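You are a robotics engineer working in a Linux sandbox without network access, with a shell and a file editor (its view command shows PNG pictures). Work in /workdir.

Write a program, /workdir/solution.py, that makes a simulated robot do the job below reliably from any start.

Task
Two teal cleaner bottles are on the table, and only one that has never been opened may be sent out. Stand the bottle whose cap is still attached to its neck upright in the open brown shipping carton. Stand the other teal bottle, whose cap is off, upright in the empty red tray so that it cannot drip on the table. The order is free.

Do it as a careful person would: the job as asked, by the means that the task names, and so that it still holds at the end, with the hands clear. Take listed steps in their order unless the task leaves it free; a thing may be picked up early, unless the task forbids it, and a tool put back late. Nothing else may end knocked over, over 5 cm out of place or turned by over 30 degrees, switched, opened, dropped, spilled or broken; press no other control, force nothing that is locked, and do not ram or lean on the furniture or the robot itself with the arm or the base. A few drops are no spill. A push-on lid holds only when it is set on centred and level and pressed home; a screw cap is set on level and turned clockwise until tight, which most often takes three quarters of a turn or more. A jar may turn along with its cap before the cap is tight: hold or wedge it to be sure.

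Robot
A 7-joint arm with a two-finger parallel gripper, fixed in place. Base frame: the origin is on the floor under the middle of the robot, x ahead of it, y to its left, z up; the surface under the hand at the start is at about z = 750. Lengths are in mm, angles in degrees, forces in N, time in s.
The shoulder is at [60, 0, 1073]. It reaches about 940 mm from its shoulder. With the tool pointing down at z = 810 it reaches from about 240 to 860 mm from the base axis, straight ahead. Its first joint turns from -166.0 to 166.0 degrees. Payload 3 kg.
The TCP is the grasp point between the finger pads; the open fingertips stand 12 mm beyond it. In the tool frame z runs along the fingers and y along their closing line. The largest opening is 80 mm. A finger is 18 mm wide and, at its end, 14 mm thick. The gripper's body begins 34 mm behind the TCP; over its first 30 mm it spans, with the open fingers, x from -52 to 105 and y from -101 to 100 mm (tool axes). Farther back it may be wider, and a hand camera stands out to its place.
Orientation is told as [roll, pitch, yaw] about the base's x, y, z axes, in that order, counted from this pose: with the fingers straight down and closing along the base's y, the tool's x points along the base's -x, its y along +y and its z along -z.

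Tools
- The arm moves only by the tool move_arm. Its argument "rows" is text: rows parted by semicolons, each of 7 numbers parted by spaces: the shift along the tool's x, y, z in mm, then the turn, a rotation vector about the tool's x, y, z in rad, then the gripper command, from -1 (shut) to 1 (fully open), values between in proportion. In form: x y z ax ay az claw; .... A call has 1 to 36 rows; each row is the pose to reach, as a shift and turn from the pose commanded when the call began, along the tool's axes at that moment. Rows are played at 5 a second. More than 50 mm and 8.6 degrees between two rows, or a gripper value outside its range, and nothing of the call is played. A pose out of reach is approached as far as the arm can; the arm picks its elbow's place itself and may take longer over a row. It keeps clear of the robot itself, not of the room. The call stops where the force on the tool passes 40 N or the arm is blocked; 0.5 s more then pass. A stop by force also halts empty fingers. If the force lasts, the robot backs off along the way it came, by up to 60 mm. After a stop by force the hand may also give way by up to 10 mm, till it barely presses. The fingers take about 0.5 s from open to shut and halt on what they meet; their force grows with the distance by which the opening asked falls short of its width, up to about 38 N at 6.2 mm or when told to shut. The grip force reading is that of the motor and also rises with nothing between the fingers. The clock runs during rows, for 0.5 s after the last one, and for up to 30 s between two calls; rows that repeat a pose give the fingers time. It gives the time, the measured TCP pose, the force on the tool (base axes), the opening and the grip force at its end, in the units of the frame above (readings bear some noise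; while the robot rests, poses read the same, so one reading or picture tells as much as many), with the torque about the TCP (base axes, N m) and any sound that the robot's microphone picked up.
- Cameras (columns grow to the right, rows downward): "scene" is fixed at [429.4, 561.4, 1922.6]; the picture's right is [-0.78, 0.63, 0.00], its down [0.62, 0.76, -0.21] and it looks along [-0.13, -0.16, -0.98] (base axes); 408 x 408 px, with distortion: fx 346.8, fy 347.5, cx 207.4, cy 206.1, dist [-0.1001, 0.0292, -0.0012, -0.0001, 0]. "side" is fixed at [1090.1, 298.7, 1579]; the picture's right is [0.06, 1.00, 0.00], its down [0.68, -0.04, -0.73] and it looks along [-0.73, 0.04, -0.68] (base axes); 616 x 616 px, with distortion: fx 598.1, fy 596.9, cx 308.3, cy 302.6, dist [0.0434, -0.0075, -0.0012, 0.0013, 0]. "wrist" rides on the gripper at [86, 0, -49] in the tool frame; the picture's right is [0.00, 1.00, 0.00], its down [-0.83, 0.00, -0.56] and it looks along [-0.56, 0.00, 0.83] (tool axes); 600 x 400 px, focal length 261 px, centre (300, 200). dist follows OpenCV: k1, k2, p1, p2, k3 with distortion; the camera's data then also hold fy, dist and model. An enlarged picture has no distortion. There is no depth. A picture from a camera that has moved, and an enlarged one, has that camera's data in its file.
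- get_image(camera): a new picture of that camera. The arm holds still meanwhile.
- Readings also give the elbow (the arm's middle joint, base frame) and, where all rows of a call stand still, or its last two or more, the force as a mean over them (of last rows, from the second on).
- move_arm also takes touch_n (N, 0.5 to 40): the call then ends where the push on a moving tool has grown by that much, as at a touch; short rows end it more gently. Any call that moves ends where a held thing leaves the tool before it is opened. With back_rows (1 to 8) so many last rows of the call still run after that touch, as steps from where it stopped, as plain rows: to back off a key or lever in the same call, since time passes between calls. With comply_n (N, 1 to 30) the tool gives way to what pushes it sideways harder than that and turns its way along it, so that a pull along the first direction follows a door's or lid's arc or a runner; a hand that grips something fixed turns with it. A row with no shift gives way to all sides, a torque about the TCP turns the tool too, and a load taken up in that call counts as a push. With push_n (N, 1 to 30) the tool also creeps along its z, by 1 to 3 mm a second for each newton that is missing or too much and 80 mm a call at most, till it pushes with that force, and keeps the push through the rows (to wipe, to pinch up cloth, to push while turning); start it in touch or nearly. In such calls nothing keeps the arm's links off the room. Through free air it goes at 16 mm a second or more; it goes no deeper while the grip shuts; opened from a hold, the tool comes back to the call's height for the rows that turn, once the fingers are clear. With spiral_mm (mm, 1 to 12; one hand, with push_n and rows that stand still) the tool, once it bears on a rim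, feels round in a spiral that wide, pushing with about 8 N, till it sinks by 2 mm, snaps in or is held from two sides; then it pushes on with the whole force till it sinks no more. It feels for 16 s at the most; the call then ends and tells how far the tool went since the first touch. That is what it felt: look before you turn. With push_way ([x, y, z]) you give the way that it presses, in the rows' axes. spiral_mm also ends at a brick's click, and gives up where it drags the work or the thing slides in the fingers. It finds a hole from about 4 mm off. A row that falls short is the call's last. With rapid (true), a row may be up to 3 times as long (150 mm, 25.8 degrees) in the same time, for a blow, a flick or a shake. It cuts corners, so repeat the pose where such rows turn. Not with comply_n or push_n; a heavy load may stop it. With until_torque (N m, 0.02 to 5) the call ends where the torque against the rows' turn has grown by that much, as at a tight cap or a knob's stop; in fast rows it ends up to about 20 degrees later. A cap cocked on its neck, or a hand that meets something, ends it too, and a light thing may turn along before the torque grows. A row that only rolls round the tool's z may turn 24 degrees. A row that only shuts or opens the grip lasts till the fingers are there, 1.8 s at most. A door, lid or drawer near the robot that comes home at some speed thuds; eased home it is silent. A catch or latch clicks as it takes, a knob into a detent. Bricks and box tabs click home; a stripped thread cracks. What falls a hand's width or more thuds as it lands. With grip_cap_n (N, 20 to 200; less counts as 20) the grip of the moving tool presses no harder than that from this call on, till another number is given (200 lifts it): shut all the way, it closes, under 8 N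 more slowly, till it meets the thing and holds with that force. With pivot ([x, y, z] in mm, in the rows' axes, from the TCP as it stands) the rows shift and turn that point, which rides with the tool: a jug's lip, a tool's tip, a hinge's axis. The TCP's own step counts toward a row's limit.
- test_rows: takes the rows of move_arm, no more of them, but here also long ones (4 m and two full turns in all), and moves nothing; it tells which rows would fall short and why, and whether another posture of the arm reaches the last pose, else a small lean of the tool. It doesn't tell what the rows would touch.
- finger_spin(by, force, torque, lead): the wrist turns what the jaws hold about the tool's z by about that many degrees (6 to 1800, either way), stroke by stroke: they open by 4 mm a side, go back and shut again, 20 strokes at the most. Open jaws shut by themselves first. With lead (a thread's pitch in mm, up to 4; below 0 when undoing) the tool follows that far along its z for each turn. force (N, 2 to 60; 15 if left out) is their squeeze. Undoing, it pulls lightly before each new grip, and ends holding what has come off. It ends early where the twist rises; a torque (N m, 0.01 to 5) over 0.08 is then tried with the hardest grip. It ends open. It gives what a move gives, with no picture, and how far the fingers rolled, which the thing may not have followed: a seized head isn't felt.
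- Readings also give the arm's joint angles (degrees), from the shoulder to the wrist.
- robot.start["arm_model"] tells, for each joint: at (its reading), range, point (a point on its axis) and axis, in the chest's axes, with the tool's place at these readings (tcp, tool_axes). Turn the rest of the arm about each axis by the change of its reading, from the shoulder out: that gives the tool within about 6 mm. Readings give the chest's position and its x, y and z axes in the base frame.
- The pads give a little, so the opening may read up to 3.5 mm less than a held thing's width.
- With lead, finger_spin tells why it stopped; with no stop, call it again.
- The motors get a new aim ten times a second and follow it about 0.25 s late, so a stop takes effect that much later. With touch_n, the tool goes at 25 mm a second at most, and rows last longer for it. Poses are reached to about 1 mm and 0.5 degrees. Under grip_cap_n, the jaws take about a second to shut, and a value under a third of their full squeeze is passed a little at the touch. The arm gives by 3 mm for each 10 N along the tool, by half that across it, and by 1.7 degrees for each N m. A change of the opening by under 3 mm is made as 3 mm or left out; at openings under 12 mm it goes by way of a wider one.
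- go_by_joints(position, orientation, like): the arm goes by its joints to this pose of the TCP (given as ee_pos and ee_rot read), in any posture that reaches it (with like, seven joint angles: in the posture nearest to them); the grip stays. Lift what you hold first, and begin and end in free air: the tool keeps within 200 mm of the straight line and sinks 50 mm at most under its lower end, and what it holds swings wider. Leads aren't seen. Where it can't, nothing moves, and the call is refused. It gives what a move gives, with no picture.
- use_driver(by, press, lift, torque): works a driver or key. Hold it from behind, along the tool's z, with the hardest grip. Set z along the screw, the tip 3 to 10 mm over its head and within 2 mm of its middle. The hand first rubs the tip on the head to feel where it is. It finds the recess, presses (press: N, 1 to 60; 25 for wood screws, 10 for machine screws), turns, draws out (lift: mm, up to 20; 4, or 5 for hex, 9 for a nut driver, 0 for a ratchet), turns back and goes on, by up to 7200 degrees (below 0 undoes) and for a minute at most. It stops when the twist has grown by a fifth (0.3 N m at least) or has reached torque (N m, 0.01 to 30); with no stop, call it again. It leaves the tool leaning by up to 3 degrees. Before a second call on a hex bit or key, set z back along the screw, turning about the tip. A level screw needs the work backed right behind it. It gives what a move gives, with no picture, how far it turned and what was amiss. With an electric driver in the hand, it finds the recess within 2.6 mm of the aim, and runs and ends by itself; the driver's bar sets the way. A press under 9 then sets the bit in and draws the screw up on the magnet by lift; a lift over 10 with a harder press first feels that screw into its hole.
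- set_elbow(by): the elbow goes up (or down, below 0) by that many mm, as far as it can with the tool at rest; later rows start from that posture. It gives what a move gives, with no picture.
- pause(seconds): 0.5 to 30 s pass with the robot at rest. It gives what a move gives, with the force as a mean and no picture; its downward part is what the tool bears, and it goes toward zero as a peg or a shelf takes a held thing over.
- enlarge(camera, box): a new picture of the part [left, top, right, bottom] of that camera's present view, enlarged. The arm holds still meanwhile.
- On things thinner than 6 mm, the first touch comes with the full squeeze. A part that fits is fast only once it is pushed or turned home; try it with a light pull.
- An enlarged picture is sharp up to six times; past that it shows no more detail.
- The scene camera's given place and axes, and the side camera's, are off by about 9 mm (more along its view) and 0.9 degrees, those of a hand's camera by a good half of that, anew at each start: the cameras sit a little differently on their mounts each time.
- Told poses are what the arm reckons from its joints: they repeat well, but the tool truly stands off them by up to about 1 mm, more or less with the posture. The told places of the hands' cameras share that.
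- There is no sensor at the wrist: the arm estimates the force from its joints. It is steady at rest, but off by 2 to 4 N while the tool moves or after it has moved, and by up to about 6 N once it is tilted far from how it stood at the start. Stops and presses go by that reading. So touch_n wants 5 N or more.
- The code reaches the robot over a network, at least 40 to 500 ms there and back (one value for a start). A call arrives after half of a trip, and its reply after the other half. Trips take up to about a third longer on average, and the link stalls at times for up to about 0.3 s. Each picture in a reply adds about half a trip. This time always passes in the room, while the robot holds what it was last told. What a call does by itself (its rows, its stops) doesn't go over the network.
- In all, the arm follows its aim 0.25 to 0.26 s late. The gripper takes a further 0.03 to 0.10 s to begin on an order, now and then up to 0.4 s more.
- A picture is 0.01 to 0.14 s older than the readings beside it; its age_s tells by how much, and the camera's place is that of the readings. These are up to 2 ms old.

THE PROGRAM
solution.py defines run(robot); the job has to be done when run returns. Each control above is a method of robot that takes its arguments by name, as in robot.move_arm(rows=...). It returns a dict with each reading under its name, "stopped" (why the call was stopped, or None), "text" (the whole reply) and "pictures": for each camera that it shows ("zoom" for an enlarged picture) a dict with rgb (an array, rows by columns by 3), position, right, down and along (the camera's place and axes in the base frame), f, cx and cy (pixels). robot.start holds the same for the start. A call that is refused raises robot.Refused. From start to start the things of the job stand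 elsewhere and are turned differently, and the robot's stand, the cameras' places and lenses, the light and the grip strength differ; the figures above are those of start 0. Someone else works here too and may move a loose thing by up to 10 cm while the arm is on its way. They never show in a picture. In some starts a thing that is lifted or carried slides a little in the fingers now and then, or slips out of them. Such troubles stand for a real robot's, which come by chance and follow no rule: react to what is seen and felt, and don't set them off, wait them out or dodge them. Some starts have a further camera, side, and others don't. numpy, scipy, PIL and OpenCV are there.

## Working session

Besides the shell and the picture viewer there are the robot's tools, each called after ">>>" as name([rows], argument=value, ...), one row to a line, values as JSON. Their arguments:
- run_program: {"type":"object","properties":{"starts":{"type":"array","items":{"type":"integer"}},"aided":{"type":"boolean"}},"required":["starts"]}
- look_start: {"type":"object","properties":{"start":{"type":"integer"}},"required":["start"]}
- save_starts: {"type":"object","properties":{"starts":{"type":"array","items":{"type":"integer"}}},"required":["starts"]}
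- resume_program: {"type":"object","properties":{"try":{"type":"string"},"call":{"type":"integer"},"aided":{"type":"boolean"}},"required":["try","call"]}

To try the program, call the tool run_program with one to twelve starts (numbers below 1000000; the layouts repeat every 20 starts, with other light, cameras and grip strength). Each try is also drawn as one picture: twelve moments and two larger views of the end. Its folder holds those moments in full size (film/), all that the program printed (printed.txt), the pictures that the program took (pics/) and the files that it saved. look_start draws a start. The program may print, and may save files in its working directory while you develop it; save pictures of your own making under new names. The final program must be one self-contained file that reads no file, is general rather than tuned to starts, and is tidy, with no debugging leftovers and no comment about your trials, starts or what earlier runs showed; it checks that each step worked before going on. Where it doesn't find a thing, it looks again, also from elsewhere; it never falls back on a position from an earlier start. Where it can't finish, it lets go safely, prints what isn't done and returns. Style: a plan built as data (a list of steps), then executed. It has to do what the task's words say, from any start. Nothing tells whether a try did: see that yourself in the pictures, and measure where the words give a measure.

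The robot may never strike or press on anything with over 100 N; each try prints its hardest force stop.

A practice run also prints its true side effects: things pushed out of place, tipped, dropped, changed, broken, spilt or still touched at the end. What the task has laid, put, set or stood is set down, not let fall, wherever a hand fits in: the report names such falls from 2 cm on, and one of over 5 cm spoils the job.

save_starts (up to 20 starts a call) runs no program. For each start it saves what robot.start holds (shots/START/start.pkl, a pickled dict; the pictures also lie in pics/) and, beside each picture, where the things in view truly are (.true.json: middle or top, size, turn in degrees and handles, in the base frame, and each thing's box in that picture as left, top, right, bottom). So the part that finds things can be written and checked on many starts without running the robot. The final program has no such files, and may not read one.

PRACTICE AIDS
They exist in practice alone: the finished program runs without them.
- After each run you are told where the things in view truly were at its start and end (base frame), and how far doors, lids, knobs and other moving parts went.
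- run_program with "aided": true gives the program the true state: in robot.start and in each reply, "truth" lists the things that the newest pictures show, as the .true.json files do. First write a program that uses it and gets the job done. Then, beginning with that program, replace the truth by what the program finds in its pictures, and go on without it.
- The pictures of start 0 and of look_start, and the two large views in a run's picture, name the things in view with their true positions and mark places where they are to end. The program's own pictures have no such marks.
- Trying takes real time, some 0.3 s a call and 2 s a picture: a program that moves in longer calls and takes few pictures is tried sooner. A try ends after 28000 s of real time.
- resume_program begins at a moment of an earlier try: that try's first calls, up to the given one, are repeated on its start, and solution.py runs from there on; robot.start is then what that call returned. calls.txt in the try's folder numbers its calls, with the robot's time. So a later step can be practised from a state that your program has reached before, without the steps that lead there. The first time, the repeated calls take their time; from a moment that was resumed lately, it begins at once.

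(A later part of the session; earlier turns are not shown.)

```bash
cd /workdir; cat dev/part2.py
```

```text
# ---------------------------------------------------------------- the arm

GRIP = 235.0        # height on a bottle at which the pads hold it
LIGHT_GRIP = 20     # N, for a bottle that hangs upright
FULL_GRIP = 200     # N, for a bottle that is turned upright by its neck
CARRY = 74.0        # least height of a carried bottle's foot over the table
TWIST = -15.0       # the usual twist: the hand camera looks back from the far side
SLANT = 5.0         # a carried bottle may lean this much, foot outward, where the arm's reach ends
FULL_STRETCH = 705  # the most that is asked of the arm, from shoulder to wrist
TOOL_DOWN = np.diag([-1.0, 1.0, -1.0])
HAND_BOXES = np.array([[(-11, 38, -34), (11, 70, 12)], [(-11, -70, -34), (11, -38, 12)],
                       [(-52, -101, -64), (105, 101, -34)], [(-60, -105, -210), (110, 105, -64)]])


def hand_at(aim):
    """The hand's pose for an aim: x, y, z, twist from the outward bearing, and forward tilt."""
    axes = turn(UP, bearing(aim) + aim[3]) @ turn(Y, -aim[4]) @ np.diag([1.0, -1.0, -1.0])
    return Pose(np.array(aim[:3], float), axes)


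def shifted(aim, shift):
    return np.r_[aim[:3] + shift, aim[3:]]


def backed_off(aim, distance):
    return shifted(aim, -distance * hand_at(aim).axes[:, 2])


def stretch(aim):
    """The distance from the shoulder to the wrist."""
    hand = hand_at(aim)
    along = hand.axes[:, 2]
    arm = hand.origin - 207 * along - SHOULDER
    return np.linalg.norm(arm - 88 * unit(arm - (arm @ along) * along))


def hand_clearance(aim, points):
    """The least distance from the open hand to these points and to the table."""
    hand = hand_at(aim)
    middle, half = HAND_BOXES.mean(1), np.ptp(HAND_BOXES, axis=1) / 2
    lowest = (to_base(hand, middle)[:, 2] - half @ np.abs(hand.axes[2])).min()
    outside = (np.abs(to_local(hand, points)[:, None] - middle) - half).max(2)
    return min(lowest - TABLE, outside.min(initial=999))


def drawn_in(aim):
    """The aim, moved towards the shoulder if it would overstretch the arm."""
    return np.r_[polar(radius(aim) - 1.3 * max(stretch(aim) - 690, 0), bearing(aim), aim[2]), aim[3:]]


def raising(bottle, pose, aim, last_twist, shift):
    """Aims that roll a held bottle upright over the lowest point of its foot, then lift it by a shift past that."""
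    hinge, across = unit(np.cross(pose.axes[:, 2], UP)), hand_at(aim).axes[:, 1]
    edge = min(bottle.rings[0], key=lambda point: point @ pose.axes[2])
    pivot = to_base(pose, edge)
    spin = last_twist - aim[3] + wrapped(bearing(pivot) - bearing(aim))
    aims = []
    for share in np.linspace(0, 1, 9):
        axes = turn(UP, share ** 2 * spin) @ turn(hinge, share * lean(pose)) @ pose.axes
        point = pivot + axes @ (to_local(pose, aim[:3]) - edge)
        twist = aim[3] + share ** 2 * spin + wrapped(bearing(aim) - bearing(point))
        aims.append(np.r_[point, twist, aim[4] + share * lean(pose) * (hinge @ across)])
    return aims + [shifted(aims[-1], 10 * UP), shifted(aims[-1], 10 * UP + axes @ edge + shift)]


class Arm:
    """The arm, its jaws and its camera."""

    def __init__(self, robot):
        self.robot, self.reply = robot, robot.start
        self.opening = 80.0
        self.gains, self.mount = np.ones(3), np.zeros(4)

    @property
    def pose(self):
        turned = Rotation.from_euler("xyz", self.reply["ee_rot"], degrees=True).as_matrix()
        return Pose(np.array(self.reply["ee_pos"], float), turned @ TOOL_DOWN)

    @property
    def aim(self):
        origin, axes = self.pose
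        heading = azimuth(axes[:, 1]) + 90
        tilt = np.degrees(np.arctan2(axes[:, 2] @ turn(UP, heading)[:, 0], -axes[2, 2]))
        return np.r_[origin, (heading - bearing(origin) + 315) % 360 - 315, tilt]

    @property
    def holding(self):
        return self.opening == 0 and self.reply["width"] > 28

    def poses_through(self, aims, pace, turn_pace):
        """Poses from here through these aims, at most pace mm and turn_pace degrees apart."""
        path = np.array([self.aim, *aims], float)
        moves = np.diff(path, axis=0)
        turns = np.hypot(np.diff([bearing(aim) + aim[3] for aim in path]), moves[:, 4])
        effort = np.maximum(np.linalg.norm(moves[:, :3], axis=1) / pace, turns / turn_pace)
        effort = np.r_[0, np.cumsum(effort + 1e-6)]
        marks = np.linspace(0, effort[-1], int(np.ceil(effort[-1])) + 1)[1:]
        return [hand_at([np.interp(mark, effort, column) for column in path.T]) for mark in marks]

    def rows_to(self, poses):
        """Rows of shift and turn from here to these poses; the turns run on past half a circle."""
        hand = self.pose
        rows = [np.r_[to_local(hand, origin), Rotation.from_matrix(hand.axes.T @ axes).as_rotvec()]
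                for origin, axes in poses]
        for before, row in zip(rows, rows[1:]):
            if np.linalg.norm(row[3:] - before[3:]) > np.pi:
                row[3:] -= 2 * np.pi * unit(row[3:])
        return rows

    def as_text(self, rows):
        return ";".join(" ".join(f"{value:.4f}" for value in (*row, self.opening / 40 - 1)) for row in rows)

    def can_follow(self, aims):
        rows = self.rows_to(self.poses_through(aims, 200, 22))
        reply = self.robot.test_rows(rows=self.as_text(rows[:36]))
        note("  test", len(rows), reply["text"][:110])  #DEV
        return "would fall short" not in reply["text"]

    def play(self, rows, **options):
        """Play rows of shift and turn with the jaws as they are set; returns why it stopped."""
        self.reply = self.robot.move_arm(rows=self.as_text(rows), **options)
        l = self.reply; note("  ", l["time_s"], np.round(self.aim, 1).tolist(), "F", l["wrist_force"], "w", l["width"], len(rows), str(l["stopped"] or "")[:70], [x for x in l["text"].split("\n") if x.startswith("heard") or "short" in x] or "")  #DEV
        return self.reply["stopped"]

    def set_jaws(self, opening, rows, **options):
        self.opening = opening
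        self.play(np.zeros((rows, 6)), **options)

    def move(self, *aims, pace=40, within=6, **options):
        """Go through these aims at pace mm a row. With touch_n, returns whether it touched."""
        poses, loaded = self.poses_through(aims, pace, 6), self.holding
        poses.append(poses[-1])
        for first in range(0, len(poses), 36):
            part = poses[first:first + 36]
            stopped = self.play(self.rows_to(part), **options)
            if loaded and not self.holding:
                raise Setback("the bottle slipped out of the fingers")
            if stopped and "touch_n" in options:
                return True
            if stopped:
                raise Setback(f"the arm stopped: {stopped}")
            if np.linalg.norm(self.pose.origin - part[-1].origin) > (within if part[-1] is poses[-1] else 40):
                raise FellShort("the arm fell short of its aim")
        return False

    def view(self):
        return View(self.robot.get_image(camera="wrist")["pictures"]["wrist"], True, self.gains, self.mount)

    def rise(self):
        """Bring the hand straight up, clear of the things on the table."""
        aim = self.aim
        tilt = np.clip(aim[4], -10, 30)
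        if aim[2] < 1040:
            self.move(drawn_in(np.r_[aim[:2], 1050, aim[3], (aim[4] + tilt) / 2]), within=np.inf)
        if aim[2] < 1100:
            self.move(drawn_in(np.r_[polar(max(radius(aim), 420), bearing(aim), 1130), aim[3], tilt]), within=60)

    def unwind(self, aim):
        """Go to this aim by the joints, into a posture like the first one; stay here if there is no way."""
        origin, axes = hand_at(aim)
        angles = Rotation.from_matrix(axes @ TOOL_DOWN).as_euler("xyz", degrees=True)
        with suppress(self.robot.Refused):
            self.reply = self.robot.go_by_joints(position=origin.tolist(), orientation=angles.tolist(),
                                                 like=self.robot.start["joint angles"])
        note("   unwind", np.round(self.aim), self.reply["joint angles"], self.reply["stopped"])  #DEV

    def look_from(self, aim):
        try:
            self.rise()
            self.move(aim, within=40)
        except FellShort:
            self.unwind(aim)
        return self.view()

    def look_at(self, point):
        r = radius(point)
        tilt = 22 + 0.1 * np.clip(r - 680, 0, 200)
        return self.look_from(np.r_[polar(np.clip(r - 40, 380, 640), bearing(point), 1200), TWIST, tilt])


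# ---------------------------------------------------------------- the way to carry a bottle

class Terrain:
    """Heights of the known things, and what a fall would risk at each place."""

    FOOT = np.vstack([OPEN.rings[1, ::2, :2], OPEN.rings[1, ::9, :2] / 2])

    def __init__(self, points, bare, on_table):
        heights = np.zeros(GRID.shape[:2], np.float32)
        cells = np.clip(cell_of(points).astype(int), 0, np.array(heights.shape[::-1]) - 1)
        np.maximum.at(heights, (cells[:, 1], cells[:, 0]), points[:, 2] - TABLE)
        self.heights = cv2.dilate(heights, disc(20))
        # The table surely spans the places where things stand, and runs on behind them.
        behind = on_table[:, :2] + 200 * unit(on_table[:, :2].mean(0) - SHOULDER[:2])
        outline = cv2.convexHull(cell_of(np.vstack([on_table[:, :2], behind])).astype(np.int32))
        table = cv2.fillConvexPoly(np.zeros(heights.shape, np.uint8), outline, 1) * IN_REACH
        inside, outside = (cv2.distanceTransform(part, cv2.DIST_L2, 3) for part in (table, 1 - table))
        self.inland = inland = CELL * (inside - outside)
        clutter = blur(cv2.dilate(blur(1 - bare, 1), disc(30)), 3)
        self.risk = 4 + 5 * clutter + 3 * ramp(inland, 90, 20) + 100 * ramp(inland, 20, 0)
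        # A bottle that drops onto a rim topples, and it may then tumble over the table's edge.
        self.rim_risk = 3 + 9 * ramp(inland, 200, 40)

    def highest_under(self, spots, yaw):
        """The highest thing under a bottle at these spots that keeps this yaw to the bearing."""
        heading = unit(spots - SHOULDER[:2]).view(complex) * np.exp(1j * np.radians(yaw))
        foot = spots.view(complex) + heading * (self.FOOT @ [1, 1j])
        cells = cell_of(np.stack([foot.real, foot.imag], -1))
        return read(self.heights, cells.reshape(len(spots), -1, 2)).reshape(foot.shape).max(-1)

    def way_inland(self, pose):
        """A shift from a fallen bottle's foot, along the strip that it lies on, to well inside the table's edge."""
        shifts = np.outer(np.arange(0, 141, 20), pose.axes[:, 2] * [1, 1, 0])
        spots = (pose.origin + shifts)[None, :, :2]
        under = self.highest_under(spots, azimuth(pose.axes[:, 0]) - bearing(pose.origin))[0]
        blocked = np.maximum.accumulate(under) > under[0]
        return shifts[(np.minimum(read(self.inland, cell_of(spots))[0], 70) - 1000 * blocked).argmax()]

    def route(self, start, goal, yaw):
        """Places for the bottle's foot from start to goal, low and over bare table where it can be.

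        yaw is the bottle's yaw counted from the bearing.
        """
        start, goal = start[:2], goal[:2]
        choices = lattice(np.radians(np.arange(0, 360, 10)), np.arange(-160, 161, 40), np.arange(-160, 161, 40))
        gate = goal + min(200, 0.8 * apart(start, goal)) * np.c_[np.cos(choices[:, 0]), np.sin(choices[:, 0])]
        corners = np.stack(np.broadcast_arrays(start, (start + gate) / 2 + choices[:, 1:], gate, goal), 1)
        share = (np.arange(15)[:, None] + 0.5) / 15
        legs = np.diff(corners, axis=1)[:, :, None]
        spots = (corners[:, :-1, None] + share * legs).reshape(len(corners), -1, 2)
        under = self.highest_under(spots, yaw)
        risk = read(self.risk, cell_of(spots)) + read(self.rim_risk, cell_of(spots)) * (under > 20)
        risk += 0.04 * under + 30 * (under > 220)
        best = corners[(risk * np.repeat(np.linalg.norm(legs, axis=3)[..., 0], 15, 1)).sum(1).argmin()]
        spots = np.vstack([start, along_lines([best], 6)[0], goal])
        gone = np.r_[0, np.cumsum(apart(spots[1:], spots[:-1]))]
        needed = np.maximum(self.highest_under(spots[None], yaw)[0] + 29, CARRY)
        heights = (needed - 1.5 * np.abs(gone[:, None] - gone)).max(1)
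        return np.c_[spots, TABLE + heights]


# ---------------------------------------------------------------- the steps

def other_than(bottle):
    return OPEN if bottle is CAPPED else CAPPED


class Job:
    """What is known about the table, and the steps that a plan is made of."""

    def __init__(self, robot):
        self.robot, self.arm = robot, Arm(robot)
        self.known = {}
        self.bare = np.ones(GRID.shape[:2], np.float32)
        self.middle = self.arm.pose.origin
        self.swept = []         # the views of the last search
        self.held = None        # the bottle's pose in the hand's frame
        self.trail = []         # aims that led here from where the bottle was picked up

    def obstacles(self, bottle):
        return np.vstack([to_base(pose, thing.walls) for thing, pose in self.known.items() if thing is not bottle])

    def terrain(self, bottle):
        points = np.vstack([to_base(pose, thing.walls) for thing, pose in self.known.items() if lean(pose) < 8])
        return Terrain(self.obstacles(bottle), self.bare, points[points[:, 2] < TABLE + 15])

    def route(self, bottle, pose, container):
        """Places for the foot of the bottle from this pose to the middle of the container."""
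        yaw = azimuth(pose.axes[:, 0]) - bearing(pose.origin)
        return self.terrain(bottle).route(pose.origin, self.known[container].origin, yaw)

    def sweep(self, point, wide):
        """Views from several places around this point."""
        stations = [(520, 25, 34), (520, 0, 34), (520, -25, 34)]
        if wide:
            stations = [(470, -55, 38), (600, -18, 42), (600, 18, 42), (470, 55, 38), (400, 0, 20)]
        return [self.arm.look_from(np.r_[polar(r, bearing(point) + aside, 1250), TWIST, tilt])
                for r, aside, tilt in stations]

    def find(self, thing):
        """Look closely at the thing where it was last seen, and search wider until it is found."""
        for attempt in range(4):
            lead = self.known.pop(thing, None)
            if lead:
                views = [self.arm.look_at(to_base(lead, 120 * UP))]
                pose = self.spot(thing, views, lead)
                if pose and apart(pose.origin, lead.origin) < 50:
                    return views
                if pose:
                    continue
            self.swept = self.sweep(lead.origin if lead else self.middle, wide=attempt % 2)
            lead = thing.search(self.swept)
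            if lead:
                self.known[thing] = lead
            elif thing in DELIVERIES and self.spot_fallen(thing, self.swept):
                raise Fallen(f"the {thing.name} has fallen over")
        raise DeadEnd(f"the {thing.name} was not found")

    def spot_fallen(self, bottle, views, lead=None):
< truncated lines 302-414 >
..._short):
        """Carry the bottle along a fresh route until it is this far from the container's middle."""
        way, goal = self.route(bottle, self.held_pose(), container), self.known[container].origin
        way = way[:np.flatnonzero(apart(way, goal) >= stop_short).max(initial=0) + 1]
        aims = [self.aim_for(foot) for foot in way]
        self.trail += aims
        self.arm.move(*aims, pace=20, within=10)

    def glance(self, bottle, container):
        """With the bottle in hand, see how it hangs and whether the container is still in its place."""
        view, lead, held = self.arm.view(), self.known[container], self.held_pose()
        starts = [Pose(held.origin - slide * UP, held.axes) for slide in (0, 11, 22)]
        pose, value = bottle.best_fit([view], starts, FREELY / 2, about=GRIP * UP)
        note("held", np.round(pose.origin - held.origin, 1), round(lean(pose), 1), round(value, 2))  #DEV
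        if value > 0.5 and lean(pose, held.axes[:, 2]) > 9:
            raise Setback(f"the {bottle.name} hangs askew")
        if value > 0.85 and held.origin[2] - pose.origin[2] > 13 and apart(held.origin, lead.origin) > 15:
            raise Setback(f"the {bottle.name} has slid in the fingers")
        view.hide(to_base(pose, bottle.walls))
        fit = container.fit([view], lead)
        in_place = fit.on_edges > container.least_on_edges and apart(fit.pose.origin, lead.origin) < 15
        if fit.in_view > 0.25 and not in_place and not self.spot(container, [view], lead):
            raise Setback(f"the {container.name} is no longer where it was")

    def lift(self, bottle, container):
        """Lift the bottle gently and straight up, and see that it has come along."""
        self.trail.append(shifted(self.trail[0], CARRY * UP))
        self.arm.move(self.trail[-1], pace=8)
        self.glance(bottle, container)

    def carry(self, bottle, container):
        """Carry the bottle up to the container and then over its middle, with a look at each place."""
        def way_left():
            return apart(self.held_pose().origin, self.known[container].origin)

        if way_left() > 280:
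            self.carry_towards(bottle, container, 215)
            self.glance(bottle, container)
        for _ in range(3):
            self.carry_towards(bottle, container, 0)
            self.glance(bottle, container)
            if way_left() < 15:
                return
        raise Setback(f"the {bottle.name} does not come over the {container.name}")

    def lower(self, bottle, floor):
        """Lower the held bottle until it is felt to stand on this floor; it may have slid down in the fingers."""
        def height():
            return to_base(self.held_pose(), bottle.rings[0])[:, 2].min() - floor

        if height() > 40:
            self.arm.move(shifted(self.arm.aim, (35 - height()) * UP), pace=15, within=10)
        before = np.inf
        for push in (8, 10, 12, 14):
            touched = self.arm.move(shifted(self.arm.aim, -(height() + 12) * UP), pace=3, within=20, touch_n=push)
            if touched and (height() < 4 or before - 3 < height() < 32):
                return
            before = height()
        raise Setback(f"the {bottle.name} does not come to stand")

    def set_down(self, bottle, container):
        self.arm.move(self.aim_for(np.r_[self.held_pose().origin[:2], TABLE + 39]), pace=15, within=10)
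        self.lower(bottle, TABLE + 3)

    def let_go(self, bottle, container=None):
        """Open in two stages and draw back, once the bottle is seen to be free of both fingers."""
        arm = self.arm
        held = self.held_pose()
        pose = self.known[bottle] = standing(*held.origin[:2], azimuth(held.axes[:, 0]))
        for _ in range(4):
            arm.set_jaws(bottle.neck_width + 6, 4)
            arm.set_jaws(80, 2)
            views, across = [arm.view()], arm.pose.axes[:, 1]
            starts = [Pose(pose.origin + aside * across, pose.axes) for aside in (0, -20, 20)]
            fit, value = bottle.best_fit(views, starts, ON_TABLE)
            note("let go", np.round(to_local(arm.pose, to_base(fit, GRIP * UP)), 1), round(value, 2))  #DEV
            if value < 0.6 or abs(to_local(arm.pose, to_base(fit, GRIP * UP))[1]) < 14:
                break
            self.rock_free(bottle)
        self.held = None
        arm.move(backed_off(arm.aim, 70), pace=15, within=30)

    def rock_free(self, bottle):
        """A cap clings to a pad: hold the bottle down and rock the hand with the jaws close around it."""
        arm, aim = self.arm, self.arm.aim
        arm.set_jaws(bottle.neck_width + 10, 3)
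        swing = 0.12 * np.sin(np.linspace(0, 2 * np.pi, 17))
        arm.play(np.outer(np.r_[np.zeros(5), swing], [0, 0, 0, 1, 0, 0]), push_n=15, push_way=list(-arm.pose.axes[2]))
        arm.move(shifted(arm.aim, 6 * UP), within=15)
        arm.move(np.r_[aim[:2], arm.aim[2], aim[3:]], within=15)

    def confirm(self, bottle, container):
        """See that the bottle stands upright inside the container."""
        [view] = self.find(bottle)
        pose = self.known[bottle]
        free = bottle.refine([view], pose, FREELY)[0]
        view.hide(to_base(pose, bottle.walls))
        if not self.spot(container, [view], self.known.get(container, pose)):
            self.find(container)
        room = container.room(self.known[container], to_base(pose, bottle.rings[0]))
        note("confirm lean %.1f room %.1f" % (lean(free), room), np.round(free.origin))  #DEV
        if lean(free) > 8 or room < -8:
            raise Setback(f"the {bottle.name} does not stand in the {container.name}")

    def find_raising(self, bottle, pose, least_merit, twist_range=(-280, 15)):
        """Aims from a grip on a fallen bottle's neck to its hanging upright, or None if the hand has no room."""
        neck, others = to_base(pose, (GRIP - 3) * UP) + 2 * UP, self.obstacles(bottle)
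        points = np.vstack([others, to_base(pose, bottle.rings[:10].reshape(-1, 3))])
        first_twist = twist_range[0] + (azimuth(pose.axes[:, 2]) - bearing(neck) - twist_range[0]) % 180
        shift = self.terrain(bottle).way_inland(pose)

        def merit(way):
            down = [backed_off(way[0], distance) for distance in (200, 150, 100, 50, 0)]
            room = min([hand_clearance(aim, points) for aim in down]
                       + [hand_clearance(aim, others) for aim in [*way[2::2], backed_off(way[-1], 70)]])
            too_far = max(map(stretch, down[1:] + way[2::2])) - 700
            (twist, tilt), (last_twist, last_tilt) = way[0][3:], way[-1][3:]
            awkward = abs(tilt) / 20 + max(abs(last_tilt) - 75, 0) / 8 + abs(last_twist - twist) / 60
            rolled_over = twist < -180
            return min(room, 0) - max(too_far, 0) / 2 - awkward - 2 * rolled_over

        tilts = range(-40, 41, 5)
        ways = [max((raising(bottle, pose, np.r_[neck, twist, tilt], last, shift) for tilt in tilts), key=merit)
                for twist, last in lattice(np.arange(first_twist, twist_range[1], 180), [-35, -90, -145, -215])]
        for way in sorted(ways, key=merit, reverse=True):
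            note("fallen grip", np.round(way[0]), round(merit(way), 1), round(stretch(way[0])), np.round(way[-1]))  #DEV
            if merit(way) < least_merit:
                break
            if self.arm.can_follow([drawn_in(backed_off(way[0], 180)), *way]):
                return way
        return None

    def choose_raising(self, bottle, pose, **limits):
        way = self.find_raising(bottle, pose, -8, **limits)
        if not way:
            raise Blocked(f"the neck of the fallen {bottle.name} cannot be reached")
        return way

    def choose_pull(self, bottle, pose):
        """A shift over bare table that brings a lying bottle's neck into the open."""
        terrain, body = self.terrain(bottle), to_base(pose, bottle.walls)

        def risk(shift):
            passed = body + np.linspace(0.4, 1, 4)[:, None, None] * shift
            hits = read(terrain.heights, cell_of(passed)) > np.maximum(passed[..., 2] - TABLE, 10)
            return read(terrain.risk, cell_of(passed)).mean() + 200 * hits.mean() + np.linalg.norm(shift) / 60

        def margin(shift):
            return read(terrain.inland, cell_of(body + shift)).min()

        shifts = [length * turn(UP, azimuth(-pose.axes[:, 2]) + aside)[:, 0]
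                  for length, aside in lattice(range(60, 261, 40), range(-90, 91, 30))]
        safe = [shift for shift in shifts if risk(shift) < 20 and margin(shift) >= min(margin(0), 0)]
        for shift in sorted(safe, key=risk):
            note("pull?", np.round(shift), round(risk(shift), 1))  #DEV
            if all(self.find_raising(bottle, Pose(pose.origin + share * shift, pose.axes), -5) for share in (1, 0.7)):
                return shift
        raise DeadEnd(f"there is no room to draw the fallen {bottle.name} clear")

    def pull_clear(self, bottle, container):
        """Press the shut fingers lightly on a lying bottle and draw it to where its neck can be taken."""
        arm, pose = self.arm, self.known[bottle]
        shift = self.choose_pull(bottle, pose)
        points = np.vstack([self.obstacles(bottle), to_base(pose, bottle.walls)])

        def merit(aim):
            way = (shifted(aim, 100 * UP), aim, shifted(aim, shift))
            too_far = max(map(stretch, way)) - 700
            awkward = aim[4] / 20 + (aim[3] < -200)
            return min(4, *(hand_clearance(step, points) for step in way)) - max(too_far, 0) - awkward

        tops = [np.r_[ring.mean(0)[:2], ring[:, 2].max() + 12] for ring in to_base(pose, bottle.rings[[3, 2, 4]])]
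        postures = lattice(range(-15, -300, -10), [0, 20])
        aim = max((np.r_[top, posture] for top in tops for posture in postures), key=merit)
        note("press", np.round(aim), round(merit(aim), 1))  #DEV
        if merit(aim) < -6:
            raise DeadEnd(f"the fallen {bottle.name} cannot be reached")
        arm.rise()
        arm.move(drawn_in(np.r_[aim[:2], 1100, aim[3:]]), within=40)
        arm.set_jaws(0, 3)
        arm.move(shifted(aim, 100 * UP), shifted(aim, 25 * UP), pace=25)
        if not arm.move(shifted(aim, -15 * UP), pace=3, touch_n=6):
            raise Setback(f"the fallen {bottle.name} is no longer where it was")
        arm.move(shifted(arm.aim, shift), pace=4, within=50, push_n=7, push_way=list(-arm.pose.axes[2]))
        self.known[bottle] = Pose(pose.origin + shift, pose.axes)
        arm.move(shifted(arm.aim, 100 * UP), within=20)
        arm.set_jaws(80, 2)

    def grasp_fallen(self, bottle, container):
        """Come down on the neck of a fallen bottle, looking on the way, and take it."""
        arm, pose, views = self.arm, self.known[bottle], list(self.swept)
        way = self.choose_raising(bottle, pose)
        arm.move(drawn_in(np.r_[way[0][:2], 1100, way[0][3], 0]), within=40)
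        for distance in (180, 70):
            arm.move(drawn_in(backed_off(way[0], distance)), within=30)
            views.append(arm.view())
            pose = self.spot_fallen(bottle, views, pose)
            if not pose:
                raise Setback(f"the fallen {bottle.name} is no longer where it was")
            way = self.choose_raising(bottle, pose, twist_range=way[0][3] + np.array([-20, 20]))
        # The jaws open only just over the neck, so that they part it from what stands beside it.
        for opening, distance in ((15, bottle.neck_width / 2 + 11), (bottle.neck_width + 16, 0)):
            arm.set_jaws(opening, 3)
            arm.move(backed_off(way[0], distance), pace=3, touch_n=13)
        if np.linalg.norm(arm.pose.origin - way[0][:3]) > 12:
            raise Blocked(f"something is in the way at the neck of the fallen {bottle.name}")
        self.close_on(bottle, pose, FULL_GRIP)
        self.trail = way

    def stand_up(self, bottle, container):
        """Raise the held bottle along the chosen way and set it down."""
        self.arm.move(*self.trail[1:], pace=12, within=12)
        self.lower(bottle, TABLE)

    def make_safe(self, bottle):
        """After a setback: take a held bottle back, set it down and clear the hand."""
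        arm = self.arm
        if self.held and arm.holding:
            here = np.argmin([np.linalg.norm(aim[:3] - arm.pose.origin) for aim in self.trail])
            for action in (lambda: arm.move(*self.trail[max(here, 1):0:-1], pace=20, within=30),
                           lambda: self.lower(bottle, TABLE)):
                with suppress(Setback):
                    action()
        if self.held and arm.holding:
            self.let_go(bottle)
        elif arm.opening < 80:
            if self.held:
                self.known[bottle] = self.held_pose()
            self.held = None
            arm.set_jaws(min(arm.reply["width"] + 16, 80), 6)
            arm.move(backed_off(arm.aim, 60), pace=15, within=60)
            arm.set_jaws(80, 2)


# ---------------------------------------------------------------- the plan

DELIVERIES = {CAPPED: CARTON, OPEN: TRAY}
DELIVERY = (Job.locate, Job.grasp, Job.lift, Job.carry, Job.set_down, Job.let_go, Job.confirm)
REMEDIES = {Fallen: (Job.grasp_fallen, Job.stand_up, Job.let_go), Blocked: (Job.pull_clear,)}
MOST_SETBACKS = 14

Step = namedtuple("Step", "action things")


def steps(bottle, actions):
    return [Step(action, (bottle, DELIVERIES[bottle])) for action in actions]


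def build_plan():
    return [Step(Job.survey, ()), *steps(CAPPED, DELIVERY), *steps(OPEN, DELIVERY), *steps(CAPPED, [Job.confirm])]


def run(robot):
    job, plan = Job(robot), build_plan()
    setbacks, undone = [], []
    while plan:
        step = plan.pop(0)
        note("==", step.action.__name__, [t.name for t in step.things])  #DEV
        try:
            step.action(job, *step.things)
        except (Setback, robot.Refused) as trouble:
            print(f"{step.action.__name__}: {trouble}")
            note("!!", trouble)  #DEV
            if not step.things:
                undone = list(DELIVERIES)
                break
            bottle = step.things[0]
            try:
                job.make_safe(bottle)
            except (Setback, robot.Refused) as further:
                print(f"make_safe: {further}")
            while plan and plan[0].things == step.things:
                plan.pop(0)
            setbacks += [bottle] * (4 if isinstance(trouble, DeadEnd) else 1)
            if setbacks.count(bottle) >= MOST_SETBACKS:
                undone.append(bottle)
                plan = [later for later in plan if later.things != step.things]
            elif isinstance(trouble, DeadEnd):
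                plan = plan + steps(bottle, DELIVERY)
            else:
                plan = steps(bottle, REMEDIES.get(type(trouble), ()) + DELIVERY) + plan
    for bottle in undone:
        print(f"Not done: the {bottle.name} does not stand in the {DELIVERIES[bottle].name}.")
    if not undone:
        print("Both bottles stand where they belong.")
```

```bash
cd /workdir; sed -n 298,418p dev/part2.py
```

```text
                raise Fallen(f"the {thing.name} has fallen over")
        raise DeadEnd(f"the {thing.name} was not found")

    def spot_fallen(self, bottle, views, lead=None):
        """The bottle's pose in these views if it lies or leans, at the lead or anywhere; it is noted as known."""
        other = other_than(bottle)
        for view in views:
            if other in self.known:
                view.hide(to_base(self.known[other], other.walls))
            for flap in to_base(self.known[CARTON], CARTON.flaps) if CARTON in self.known else ():
                view.hide(flap, keep_teal=True)
        pose = bottle.confirm_fallen(views, [lead] if lead else bottle.fallen_leads(views))
        if pose:
            self.known[bottle] = pose
        return pose

    def spot(self, thing, views, lead):
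        """The thing's pose in these views, at the lead or around it; it is noted as known."""
        pose = thing.confirm(views, lead)
        if not pose:
            other = thing.search(views)
            pose = other and apart(other.origin, lead.origin) < 250 and thing.confirm(views, other)
        if pose:
            self.known[thing] = pose
        return pose

    def survey(self):
        """Look over the table, measure the hand camera's colour cast and mount, and note where the things are."""
        arm = self.arm
        fixed = [View(picture, False, white_balance([picture]))
                 for name, picture in self.robot.start["pictures"].items() if name != "wrist"]
        if fixed:
            teal = blur(from_above(fixed, "teal", TABLE + 150), 4) * IN_REACH
            if teal.max() > 0.2:
                self.middle = GRID[teal > 0.5 * teal.max()].mean(0)
        for wide in (False, True):
            pictures = [view.picture for view in self.sweep(self.middle, wide)]
            arm.gains = white_balance(pictures)
            views = [View(picture, True, arm.gains) for picture in pictures]
            arm.mount, contrast = measure_mount(views, arm.pose)
            note("gains", arm.gains)  #DEV
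            note("mount", arm.mount, contrast)  #DEV
            if contrast > 0.4:
                break
        else:
            raise Setback("the finger pads were not seen")
        for view in views:
            view.remount(arm.mount)
        self.bare = ramp(from_above(views, "bare", TABLE) + from_above(views, "teal", TABLE), 0, 0.7)
        for thing in (CAPPED, OPEN, CARTON, TRAY):
            lead = thing.search(views)
            if lead:
                self.known[thing] = lead

    def locate(self, bottle, container):
        """Look at the container, then at the bottle and its neighbour."""
        self.find(container)
        views = self.find(bottle)
        other = other_than(bottle)
        if other in self.known and apart(self.known[other].origin, self.known[bottle].origin) < 250:
            self.spot(other, views, self.known[other])

    def choose_grip(self, bottle, container):
        """The least tilt that reaches the whole way, and a twist that keeps the hand off the rest."""
        pose, points = self.known[bottle], self.obstacles(bottle)
        way = self.route(bottle, pose, container)

        def reaches(tilt, foot, slant):
            neck = polar(radius(foot) - GRIP * np.radians(slant), bearing(foot), foot[2] + GRIP)
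            return stretch(np.r_[neck, TWIST, tilt + slant]) < FULL_STRETCH - 3

        tilt = next((tilt for tilt in range(0, 45, 2)
                     if reaches(tilt, way[0], 0) and all(reaches(tilt, foot, SLANT) for foot in way)), 45)
        aims = [np.r_[pose.origin + GRIP * UP, TWIST + more, tilt] for more in (0, 15, -20, -40, -60, -80)]
        return max(aims, key=lambda aim: min(hand_clearance(aim, points), 8))

    def grasp(self, bottle, container):
        """Centre the hand over the bottle by sight, go down and take it by its neck."""
        aim = self.choose_grip(bottle, container)
        for _ in range(4):
            self.arm.move(backed_off(aim, 65))
            pose = self.spot(bottle, [self.arm.view()], self.known[bottle])
            if not pose or apart(pose.origin, aim) > 30:
                raise Setback(f"the {bottle.name} is no longer where it was")
            off, aim[:2] = apart(pose.origin, aim), pose.origin[:2]
            if off < 6:
                break
        self.arm.move(backed_off(aim, 50), aim, pace=15, within=4)
        self.close_on(bottle, pose, LIGHT_GRIP)

    def close_on(self, bottle, pose, force):
        self.arm.set_jaws(0, 8, grip_cap_n=force)
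        if abs(self.arm.reply["width"] - bottle.neck_width) > 3.5:
            raise Setback(f"the fingers did not close on the neck of the {bottle.name}")
        self.note_held(pose)
        self.trail = [self.arm.aim]

    def note_held(self, pose):
        hand = self.arm.pose
        self.held = Pose(to_local(hand, pose.origin), hand.axes.T @ pose.axes)

    def held_pose(self):
        hand = self.arm.pose
        return Pose(to_base(hand, self.held.origin), hand.axes @ self.held.axes)

    def aim_for(self, foot):
        """The aim that brings the held bottle's foot to this place, as upright as the arm's reach allows."""
        twist, tilt = self.trail[0][3:]
        for slant in np.linspace(0, SLANT + 2, 30):
            aim = np.r_[foot, twist, tilt + slant]
            for _ in range(3):
                aim[:3] = foot - hand_at(aim).axes @ self.held.origin
            if stretch(aim) < FULL_STRETCH:
                break
        return aim

    def carry_towards(self, bottle, container, stop_short):
        """Carry the bottle along a fresh route until it is this far from the container's middle."""
        way, goal = self.route(bottle, self.held_pose(), container), self.known[container].origin
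        way = way[:np.flatnonzero(apart(way, goal) >= stop_short).max(initial=0) + 1]
        aims = [self.aim_for(foot) for foot in way]
```

```bash
cd /workdir; ls runs | tail -14; ls runs/102_start111 runs/102_start111/film; cat runs/102_start111/printed.txt; cut -c1-170 runs/102_start111/log.txt | head -120
```

```text
100_start97
101_start1035
102_start105
102_start106
102_start107
102_start108
102_start109
102_start110
102_start111
102_start112
102_start113
102_start114
102_start115
102_start116
runs/102_start111:
calls.txt
film
film.png
log.txt
pics
printed.txt
solution.py

runs/102_start111/film:
00_0s.png
01_26s.png
02_37s.png
03_56s.png
04_76s.png
05_97s.png
06_108s.png
07_133s.png
08_163s.png
09_194s.png
10_218s.png
11_246s.png
lift: the bottle slipped out of the fingers
locate: the capped bottle has fallen over
grasp_fallen: the neck of the fallen capped bottle cannot be reached
pull_clear: there is no room to draw the fallen capped bottle clear
confirm: the capped bottle has fallen over
grasp_fallen: the neck of the fallen capped bottle cannot be reached
locate: the capped bottle has fallen over
Both bottles stand where they belong.
== survey []
   1.2 [459.3, 129.9, 1050.1, -197.9, 0.0] F [-1.5, 0.9, -0.6] w 79.9 2  
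   2.5 [459.3, 130.4, 1130.5, -198.1, 0.1] F [1.7, 2.1, 0.4] w 79.9 3  
   10.4 [108.9, 448.7, 1228.4, -48.4, 27.7] F [-0.4, 1.6, -0.6] w 79.9 36  
   13.0 [31.8, 518.8, 1249.5, -14.9, 34.2] F [-0.3, 1.3, -0.2] w 79.9 9  
   15.4 [253.6, 482.4, 1249.2, -14.9, 34.0] F [-0.3, 2.7, -0.8] w 79.9 7  
   17.9 [439.1, 355.5, 1251.4, -15.1, 33.8] F [-0.1, 3.1, -1.9] w 79.9 7  
gains [1.05930563 1.05360983 1.05408456]
mount [2.25  0.625 0.625 0.6  ] 0.9755722
capped bottle [275.6 548.4 750. ] 28 0.0 match 1.68 cap 1.19
capped bottle [275.6 548.4 750. ] 28 0.0 match 1.68 cap 1.19
capped bottle [275.6 548.4 750. ] 28 0.0 match 1.68 cap 1.19
capped bottle [358. 478. 750.] 60 0.0 match 0.68 cap 9.00
capped bottle [358. 478. 750.] 60 0.0 match 0.68 cap 9.00
capped bottle [358. 478. 750.] 60 0.0 match 0.68 cap 9.00
capped bottle [358. 478. 750.] -120 0.0 match 0.68 cap 9.00
capped bottle [350.  505.2 750. ] 74 0.0 match 0.32 cap 9.00
capped bottle [350.  505.2 750. ] 74 0.0 match 0.32 cap 9.00
capped bottle [306.  510.8 750. ] 76 0.0 match 0.24 cap 9.00
open bottle [356.  478.8 750. ] 64 0.0 match 1.73 cap -1.30
open bottle [274.8 549.2 750. ] 28 0.0 match 1.07 cap 1.19
open bottle [274.8 549.2 750. ] 28 0.0 match 1.07 cap 1.19
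open bottle [274.8 549.2 750. ] 28 0.0 match 1.07 cap 1.19
open bottle [274.8 549.2 750. ] 28 0.0 match 1.07 cap 1.19
open bottle [274.8 549.2 750. ] 28 0.0 match 1.07 cap 1.19
open bottle [274.8 549.2 750. ] -152 0.0 match 1.07 cap 1.19
open bottle [326.4 468.  750. ] -21 0.0 match 0.42 cap 9.00
open bottle [329.6 498.8 750. ] 72 0.0 match 0.31 cap 9.00
open bottle [294.  503.6 750. ] 94 0.0 match 0.25 cap 9.00
== locate ['capped bottle', 'brown carton']
   26.0 [603.4, 146.5, 1199.3, -15.0, 22.1] F [-1.0, 1.2, 0.3] w 79.9 8  
brown carton [642. 160. 153.] [1.   0.62 0.98]
   29.9 [260.8, 510.9, 1199.9, -14.9, 21.9] F [0.8, 2.6, -1.5] w 79.9 14  
capped bottle [274.8 549.2 750. ] 28 0.0 match 1.21 cap 0.57
open bottle [356.  478.8 750. ] 64 0.0 match 1.71 cap -1.18
== grasp ['capped bottle', 'brown carton']
   32.2 [274.6, 549.8, 1050.1, -15.0, -0.0] F [-1.5, 1.7, -0.3] w 79.9 5  
capped bottle [274.4 546.8 750. ] 30 0.0 match 1.18 cap 0.74
   34.5 [275.1, 546.8, 985.2, -14.8, 0.1] F [-0.3, 2.2, 0.2] w 79.9 6  
   37.2 [275.2, 546.8, 985.4, -15.3, 0.1] F [-0.1, 0.8, 0.7] w 38.9 8  
== lift ['capped bottle', 'brown carton']
   39.8 [274.7, 546.9, 1058.7, -15.5, 0.2] F [0.4, -0.3, 0.1] w 0.0 11 stopped in row 10: the held thing left the tool; the commanded pose is 
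!! the bottle slipped out of the fingers
   41.7 [274.8, 546.9, 1058.3, -15.5, 0.1] F [0.7, 0.6, -0.3] w 16.0 6  
   43.6 [274.7, 546.7, 1118.7, -15.5, 0.1] F [-0.8, 0.3, -0.7] w 16.0 6  
   45.1 [274.7, 546.7, 1118.5, -15.5, 0.1] F [-0.9, 0.4, -0.9] w 79.5 2  
== locate ['capped bottle', 'brown carton']
   49.0 [603.3, 149.8, 1201.0, -14.9, 22.1] F [0.8, 1.1, 0.8] w 79.5 15  
brown carton [642. 160. 153.] [1.   0.63 0.98]
   53.0 [259.8, 511.0, 1198.9, -15.1, 22.0] F [0.0, 0.7, -0.9] w 79.5 14  
capped bottle [254.5 571.2 750. ] -49 0.0 match 0.12 cap 9.00
capped bottle [350.4 484.  750. ] 43 0.0 match 0.80 cap -1.15
capped bottle [351.6 515.2 750. ] -50 0.0 match 0.71 cap 9.00
capped bottle [298.  689.6 750. ] 130 0.0 match 0.41 cap 9.00
capped bottle [297.2 646.  750. ] 52 0.0 match 0.38 cap 9.00
capped bottle [324.4 683.6 750. ] -12 0.0 match 0.29 cap 9.00
   55.8 [27.3, 518.6, 1250.8, -14.8, 34.0] F [-1.4, 1.0, -0.3] w 79.5 7  
   58.2 [250.2, 483.1, 1249.4, -14.9, 34.0] F [-0.4, 2.1, -0.3] w 79.5 7  
   60.8 [435.6, 358.6, 1251.7, -15.4, 34.2] F [-0.6, 3.0, -1.1] w 79.5 7  
capped bottle [358.8 477.2 750. ] 60 0.0 match 0.68 cap 9.00
capped bottle [358.8 477.2 750. ] 60 0.0 match 0.68 cap 9.00
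capped bottle [358.8 477.2 750. ] 60 0.0 match 0.68 cap 9.00
capped bottle [358.8 477.2 750. ] 60 0.0 match 0.68 cap 9.00
capped bottle [358.8 477.2 750. ] 60 0.0 match 0.68 cap 9.00
capped bottle [358.8 477.2 750. ] 60 0.0 match 0.68 cap 9.00
capped bottle [328.8 468.8 750. ] 159 0.0 match 0.30 cap 9.00
capped bottle [369.2 441.2 750. ] 150 0.0 match 0.26 cap 9.00
capped bottle [396.4 473.6 750. ] 115 0.0 match 0.20 cap 9.00
fallen [321. 666. 766.] 83 107 0.82 fill 0.89
  upright 0.44
!! the capped bottle has fallen over
== grasp_fallen ['capped bottle', 'brown carton']
fallen grip [ 290.  769.  786. -146.  -15.] -62.6 681 [ 371.  550.  994.  -87. -105.]
!! the neck of the fallen capped bottle cannot be reached
== pull_clear ['capped bottle', 'brown carton']
pull? [96. 30.  0.] 7.9
fallen grip [ 385.  798.  786. -141.  -30.] -35.8 716 [ 467.  579.  994.  -87. -120.]
pull? [57. 18.  0.] 8.3
fallen grip [ 347.  786.  786. -143.  -15.] -48.2 717 [ 429.  567.  994.  -87. -105.]
pull? [176. -40.   0.] 10.2
fallen grip [ 465.  729.  786. -134.  -30.] -32.8 695 [ 547.  510.  994.  -87. -120.]
pull? [137. -31.   0.] 11.5
fallen grip [ 426.  738.  786. -136.   -5.] -19.5 728 [ 506.  518.  994. -144.  -95.]
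pull? [215. -49.   0.] 12.5
fallen grip [ 504.  720.  786. -131.  -30.] -37.6 710 [ 585.  501.  994.  -87. -120.]
pull? [ 191. -176.    0.] 14.2
fallen grip [ 481.  592.  786. -127.   15.] -3.8 677 [ 560.  372.  994. -144.  -75.]
  test 11 every row is in reach
fallen grip [ 423.  645.  786. -133.   10.] -21.3 682 [ 503.  425.  994. -144.  -80.]
pull? [ 162. -149.    0.] 14.5
fallen grip [ 451.  619.  786. -130.   10.] -14.1 673 [ 531.  400.  994. -144.  -80.]
pull? [ 98. -22.   0.] 14.6
fallen grip [ 387.  747.  786. -139.  -10.] -33.6 707 [ 467.  527.  994. -144. -100.]
pull? [ 59. -13.   0.] 15.2
fallen grip [ 348.  755.  786. -142.  -10.] -48.6 700 [ 430.  536.  994.  -87. -100.]
pull? [ 132. -122.    0.] 17.5
fallen grip [ 422.  646.  786. -134.   10.] -22.0 683 [ 501.  427.  994. -144.  -80.]
!! there is no room to draw the fallen capped bottle clear
== locate ['open bottle', 'red tray']
   70.8 [120.4, 631.3, 1198.6, -14.9, 21.8] F [-0.7, 1.1, -0.9] w 79.5 12  
red tray [110. 688.  52.] [0.96 0.65 0.98]
   73.6 [335.4, 444.4, 1199.9, -14.9, 21.9] F [-0.3, 0.8, 1.1] w 79.5 9  
open bottle [356.4 478.8 750. ] 64 0.0 match 1.78 cap -1.14
capped bottle [354.8 557.5 750. ] 88 0.0 match 0.40 cap 9.00
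capped bottle [355.2 478.8 750. ] 65 0.0 match 0.99 cap -1.14
capped bottle [373.6 494.8 750. ] 39 0.0 match 0.62 cap 9.00
capped bottle [345.2 520.8 750. ] -167 0.0 match 0.34 cap 9.00
capped bottle [325.2 637.2 750. ] 101 0.0 match 0.34 cap 9.00
capped bottle [330.4 677.6 750. ] 101 0.0 match 0.22 cap 9.00
== grasp ['open bottle', 'red tray']
   76.3 [356.3, 477.8, 1049.5, -15.2, 0.1] F [-0.6, 0.2, -0.5] w 79.5 5  
open bottle [356.  478.4 750. ] 64 0.0 match 1.30 cap -1.11
   78.6 [356.5, 478.8, 985.2, -14.7, -0.2] F [-0.8, 1.5, 0.7] w 79.5 6  
   81.1 [356.5, 478.7, 985.5, -14.7, -0.2] F [-1.1, 0.9, 1.0] w 33.7 8  
== lift ['open bottle', 'red tray']
   84.0 [356.3, 478.4, 1059.4, -14.7, -0.2] F [0.1, 0.9, -3.2] w 32.8 11  
held [2.4 2.4 0. ] 0.7 1.2
red tray [110. 688.  52.] [0.62 0.68 0.98]
== carry ['open bottle', 'red tray']
   87.6 [245.9, 521.5, 1059.7, -14.7, 0.1] F [-0.3, 0.6, -2.6] w 32.8 11  
```

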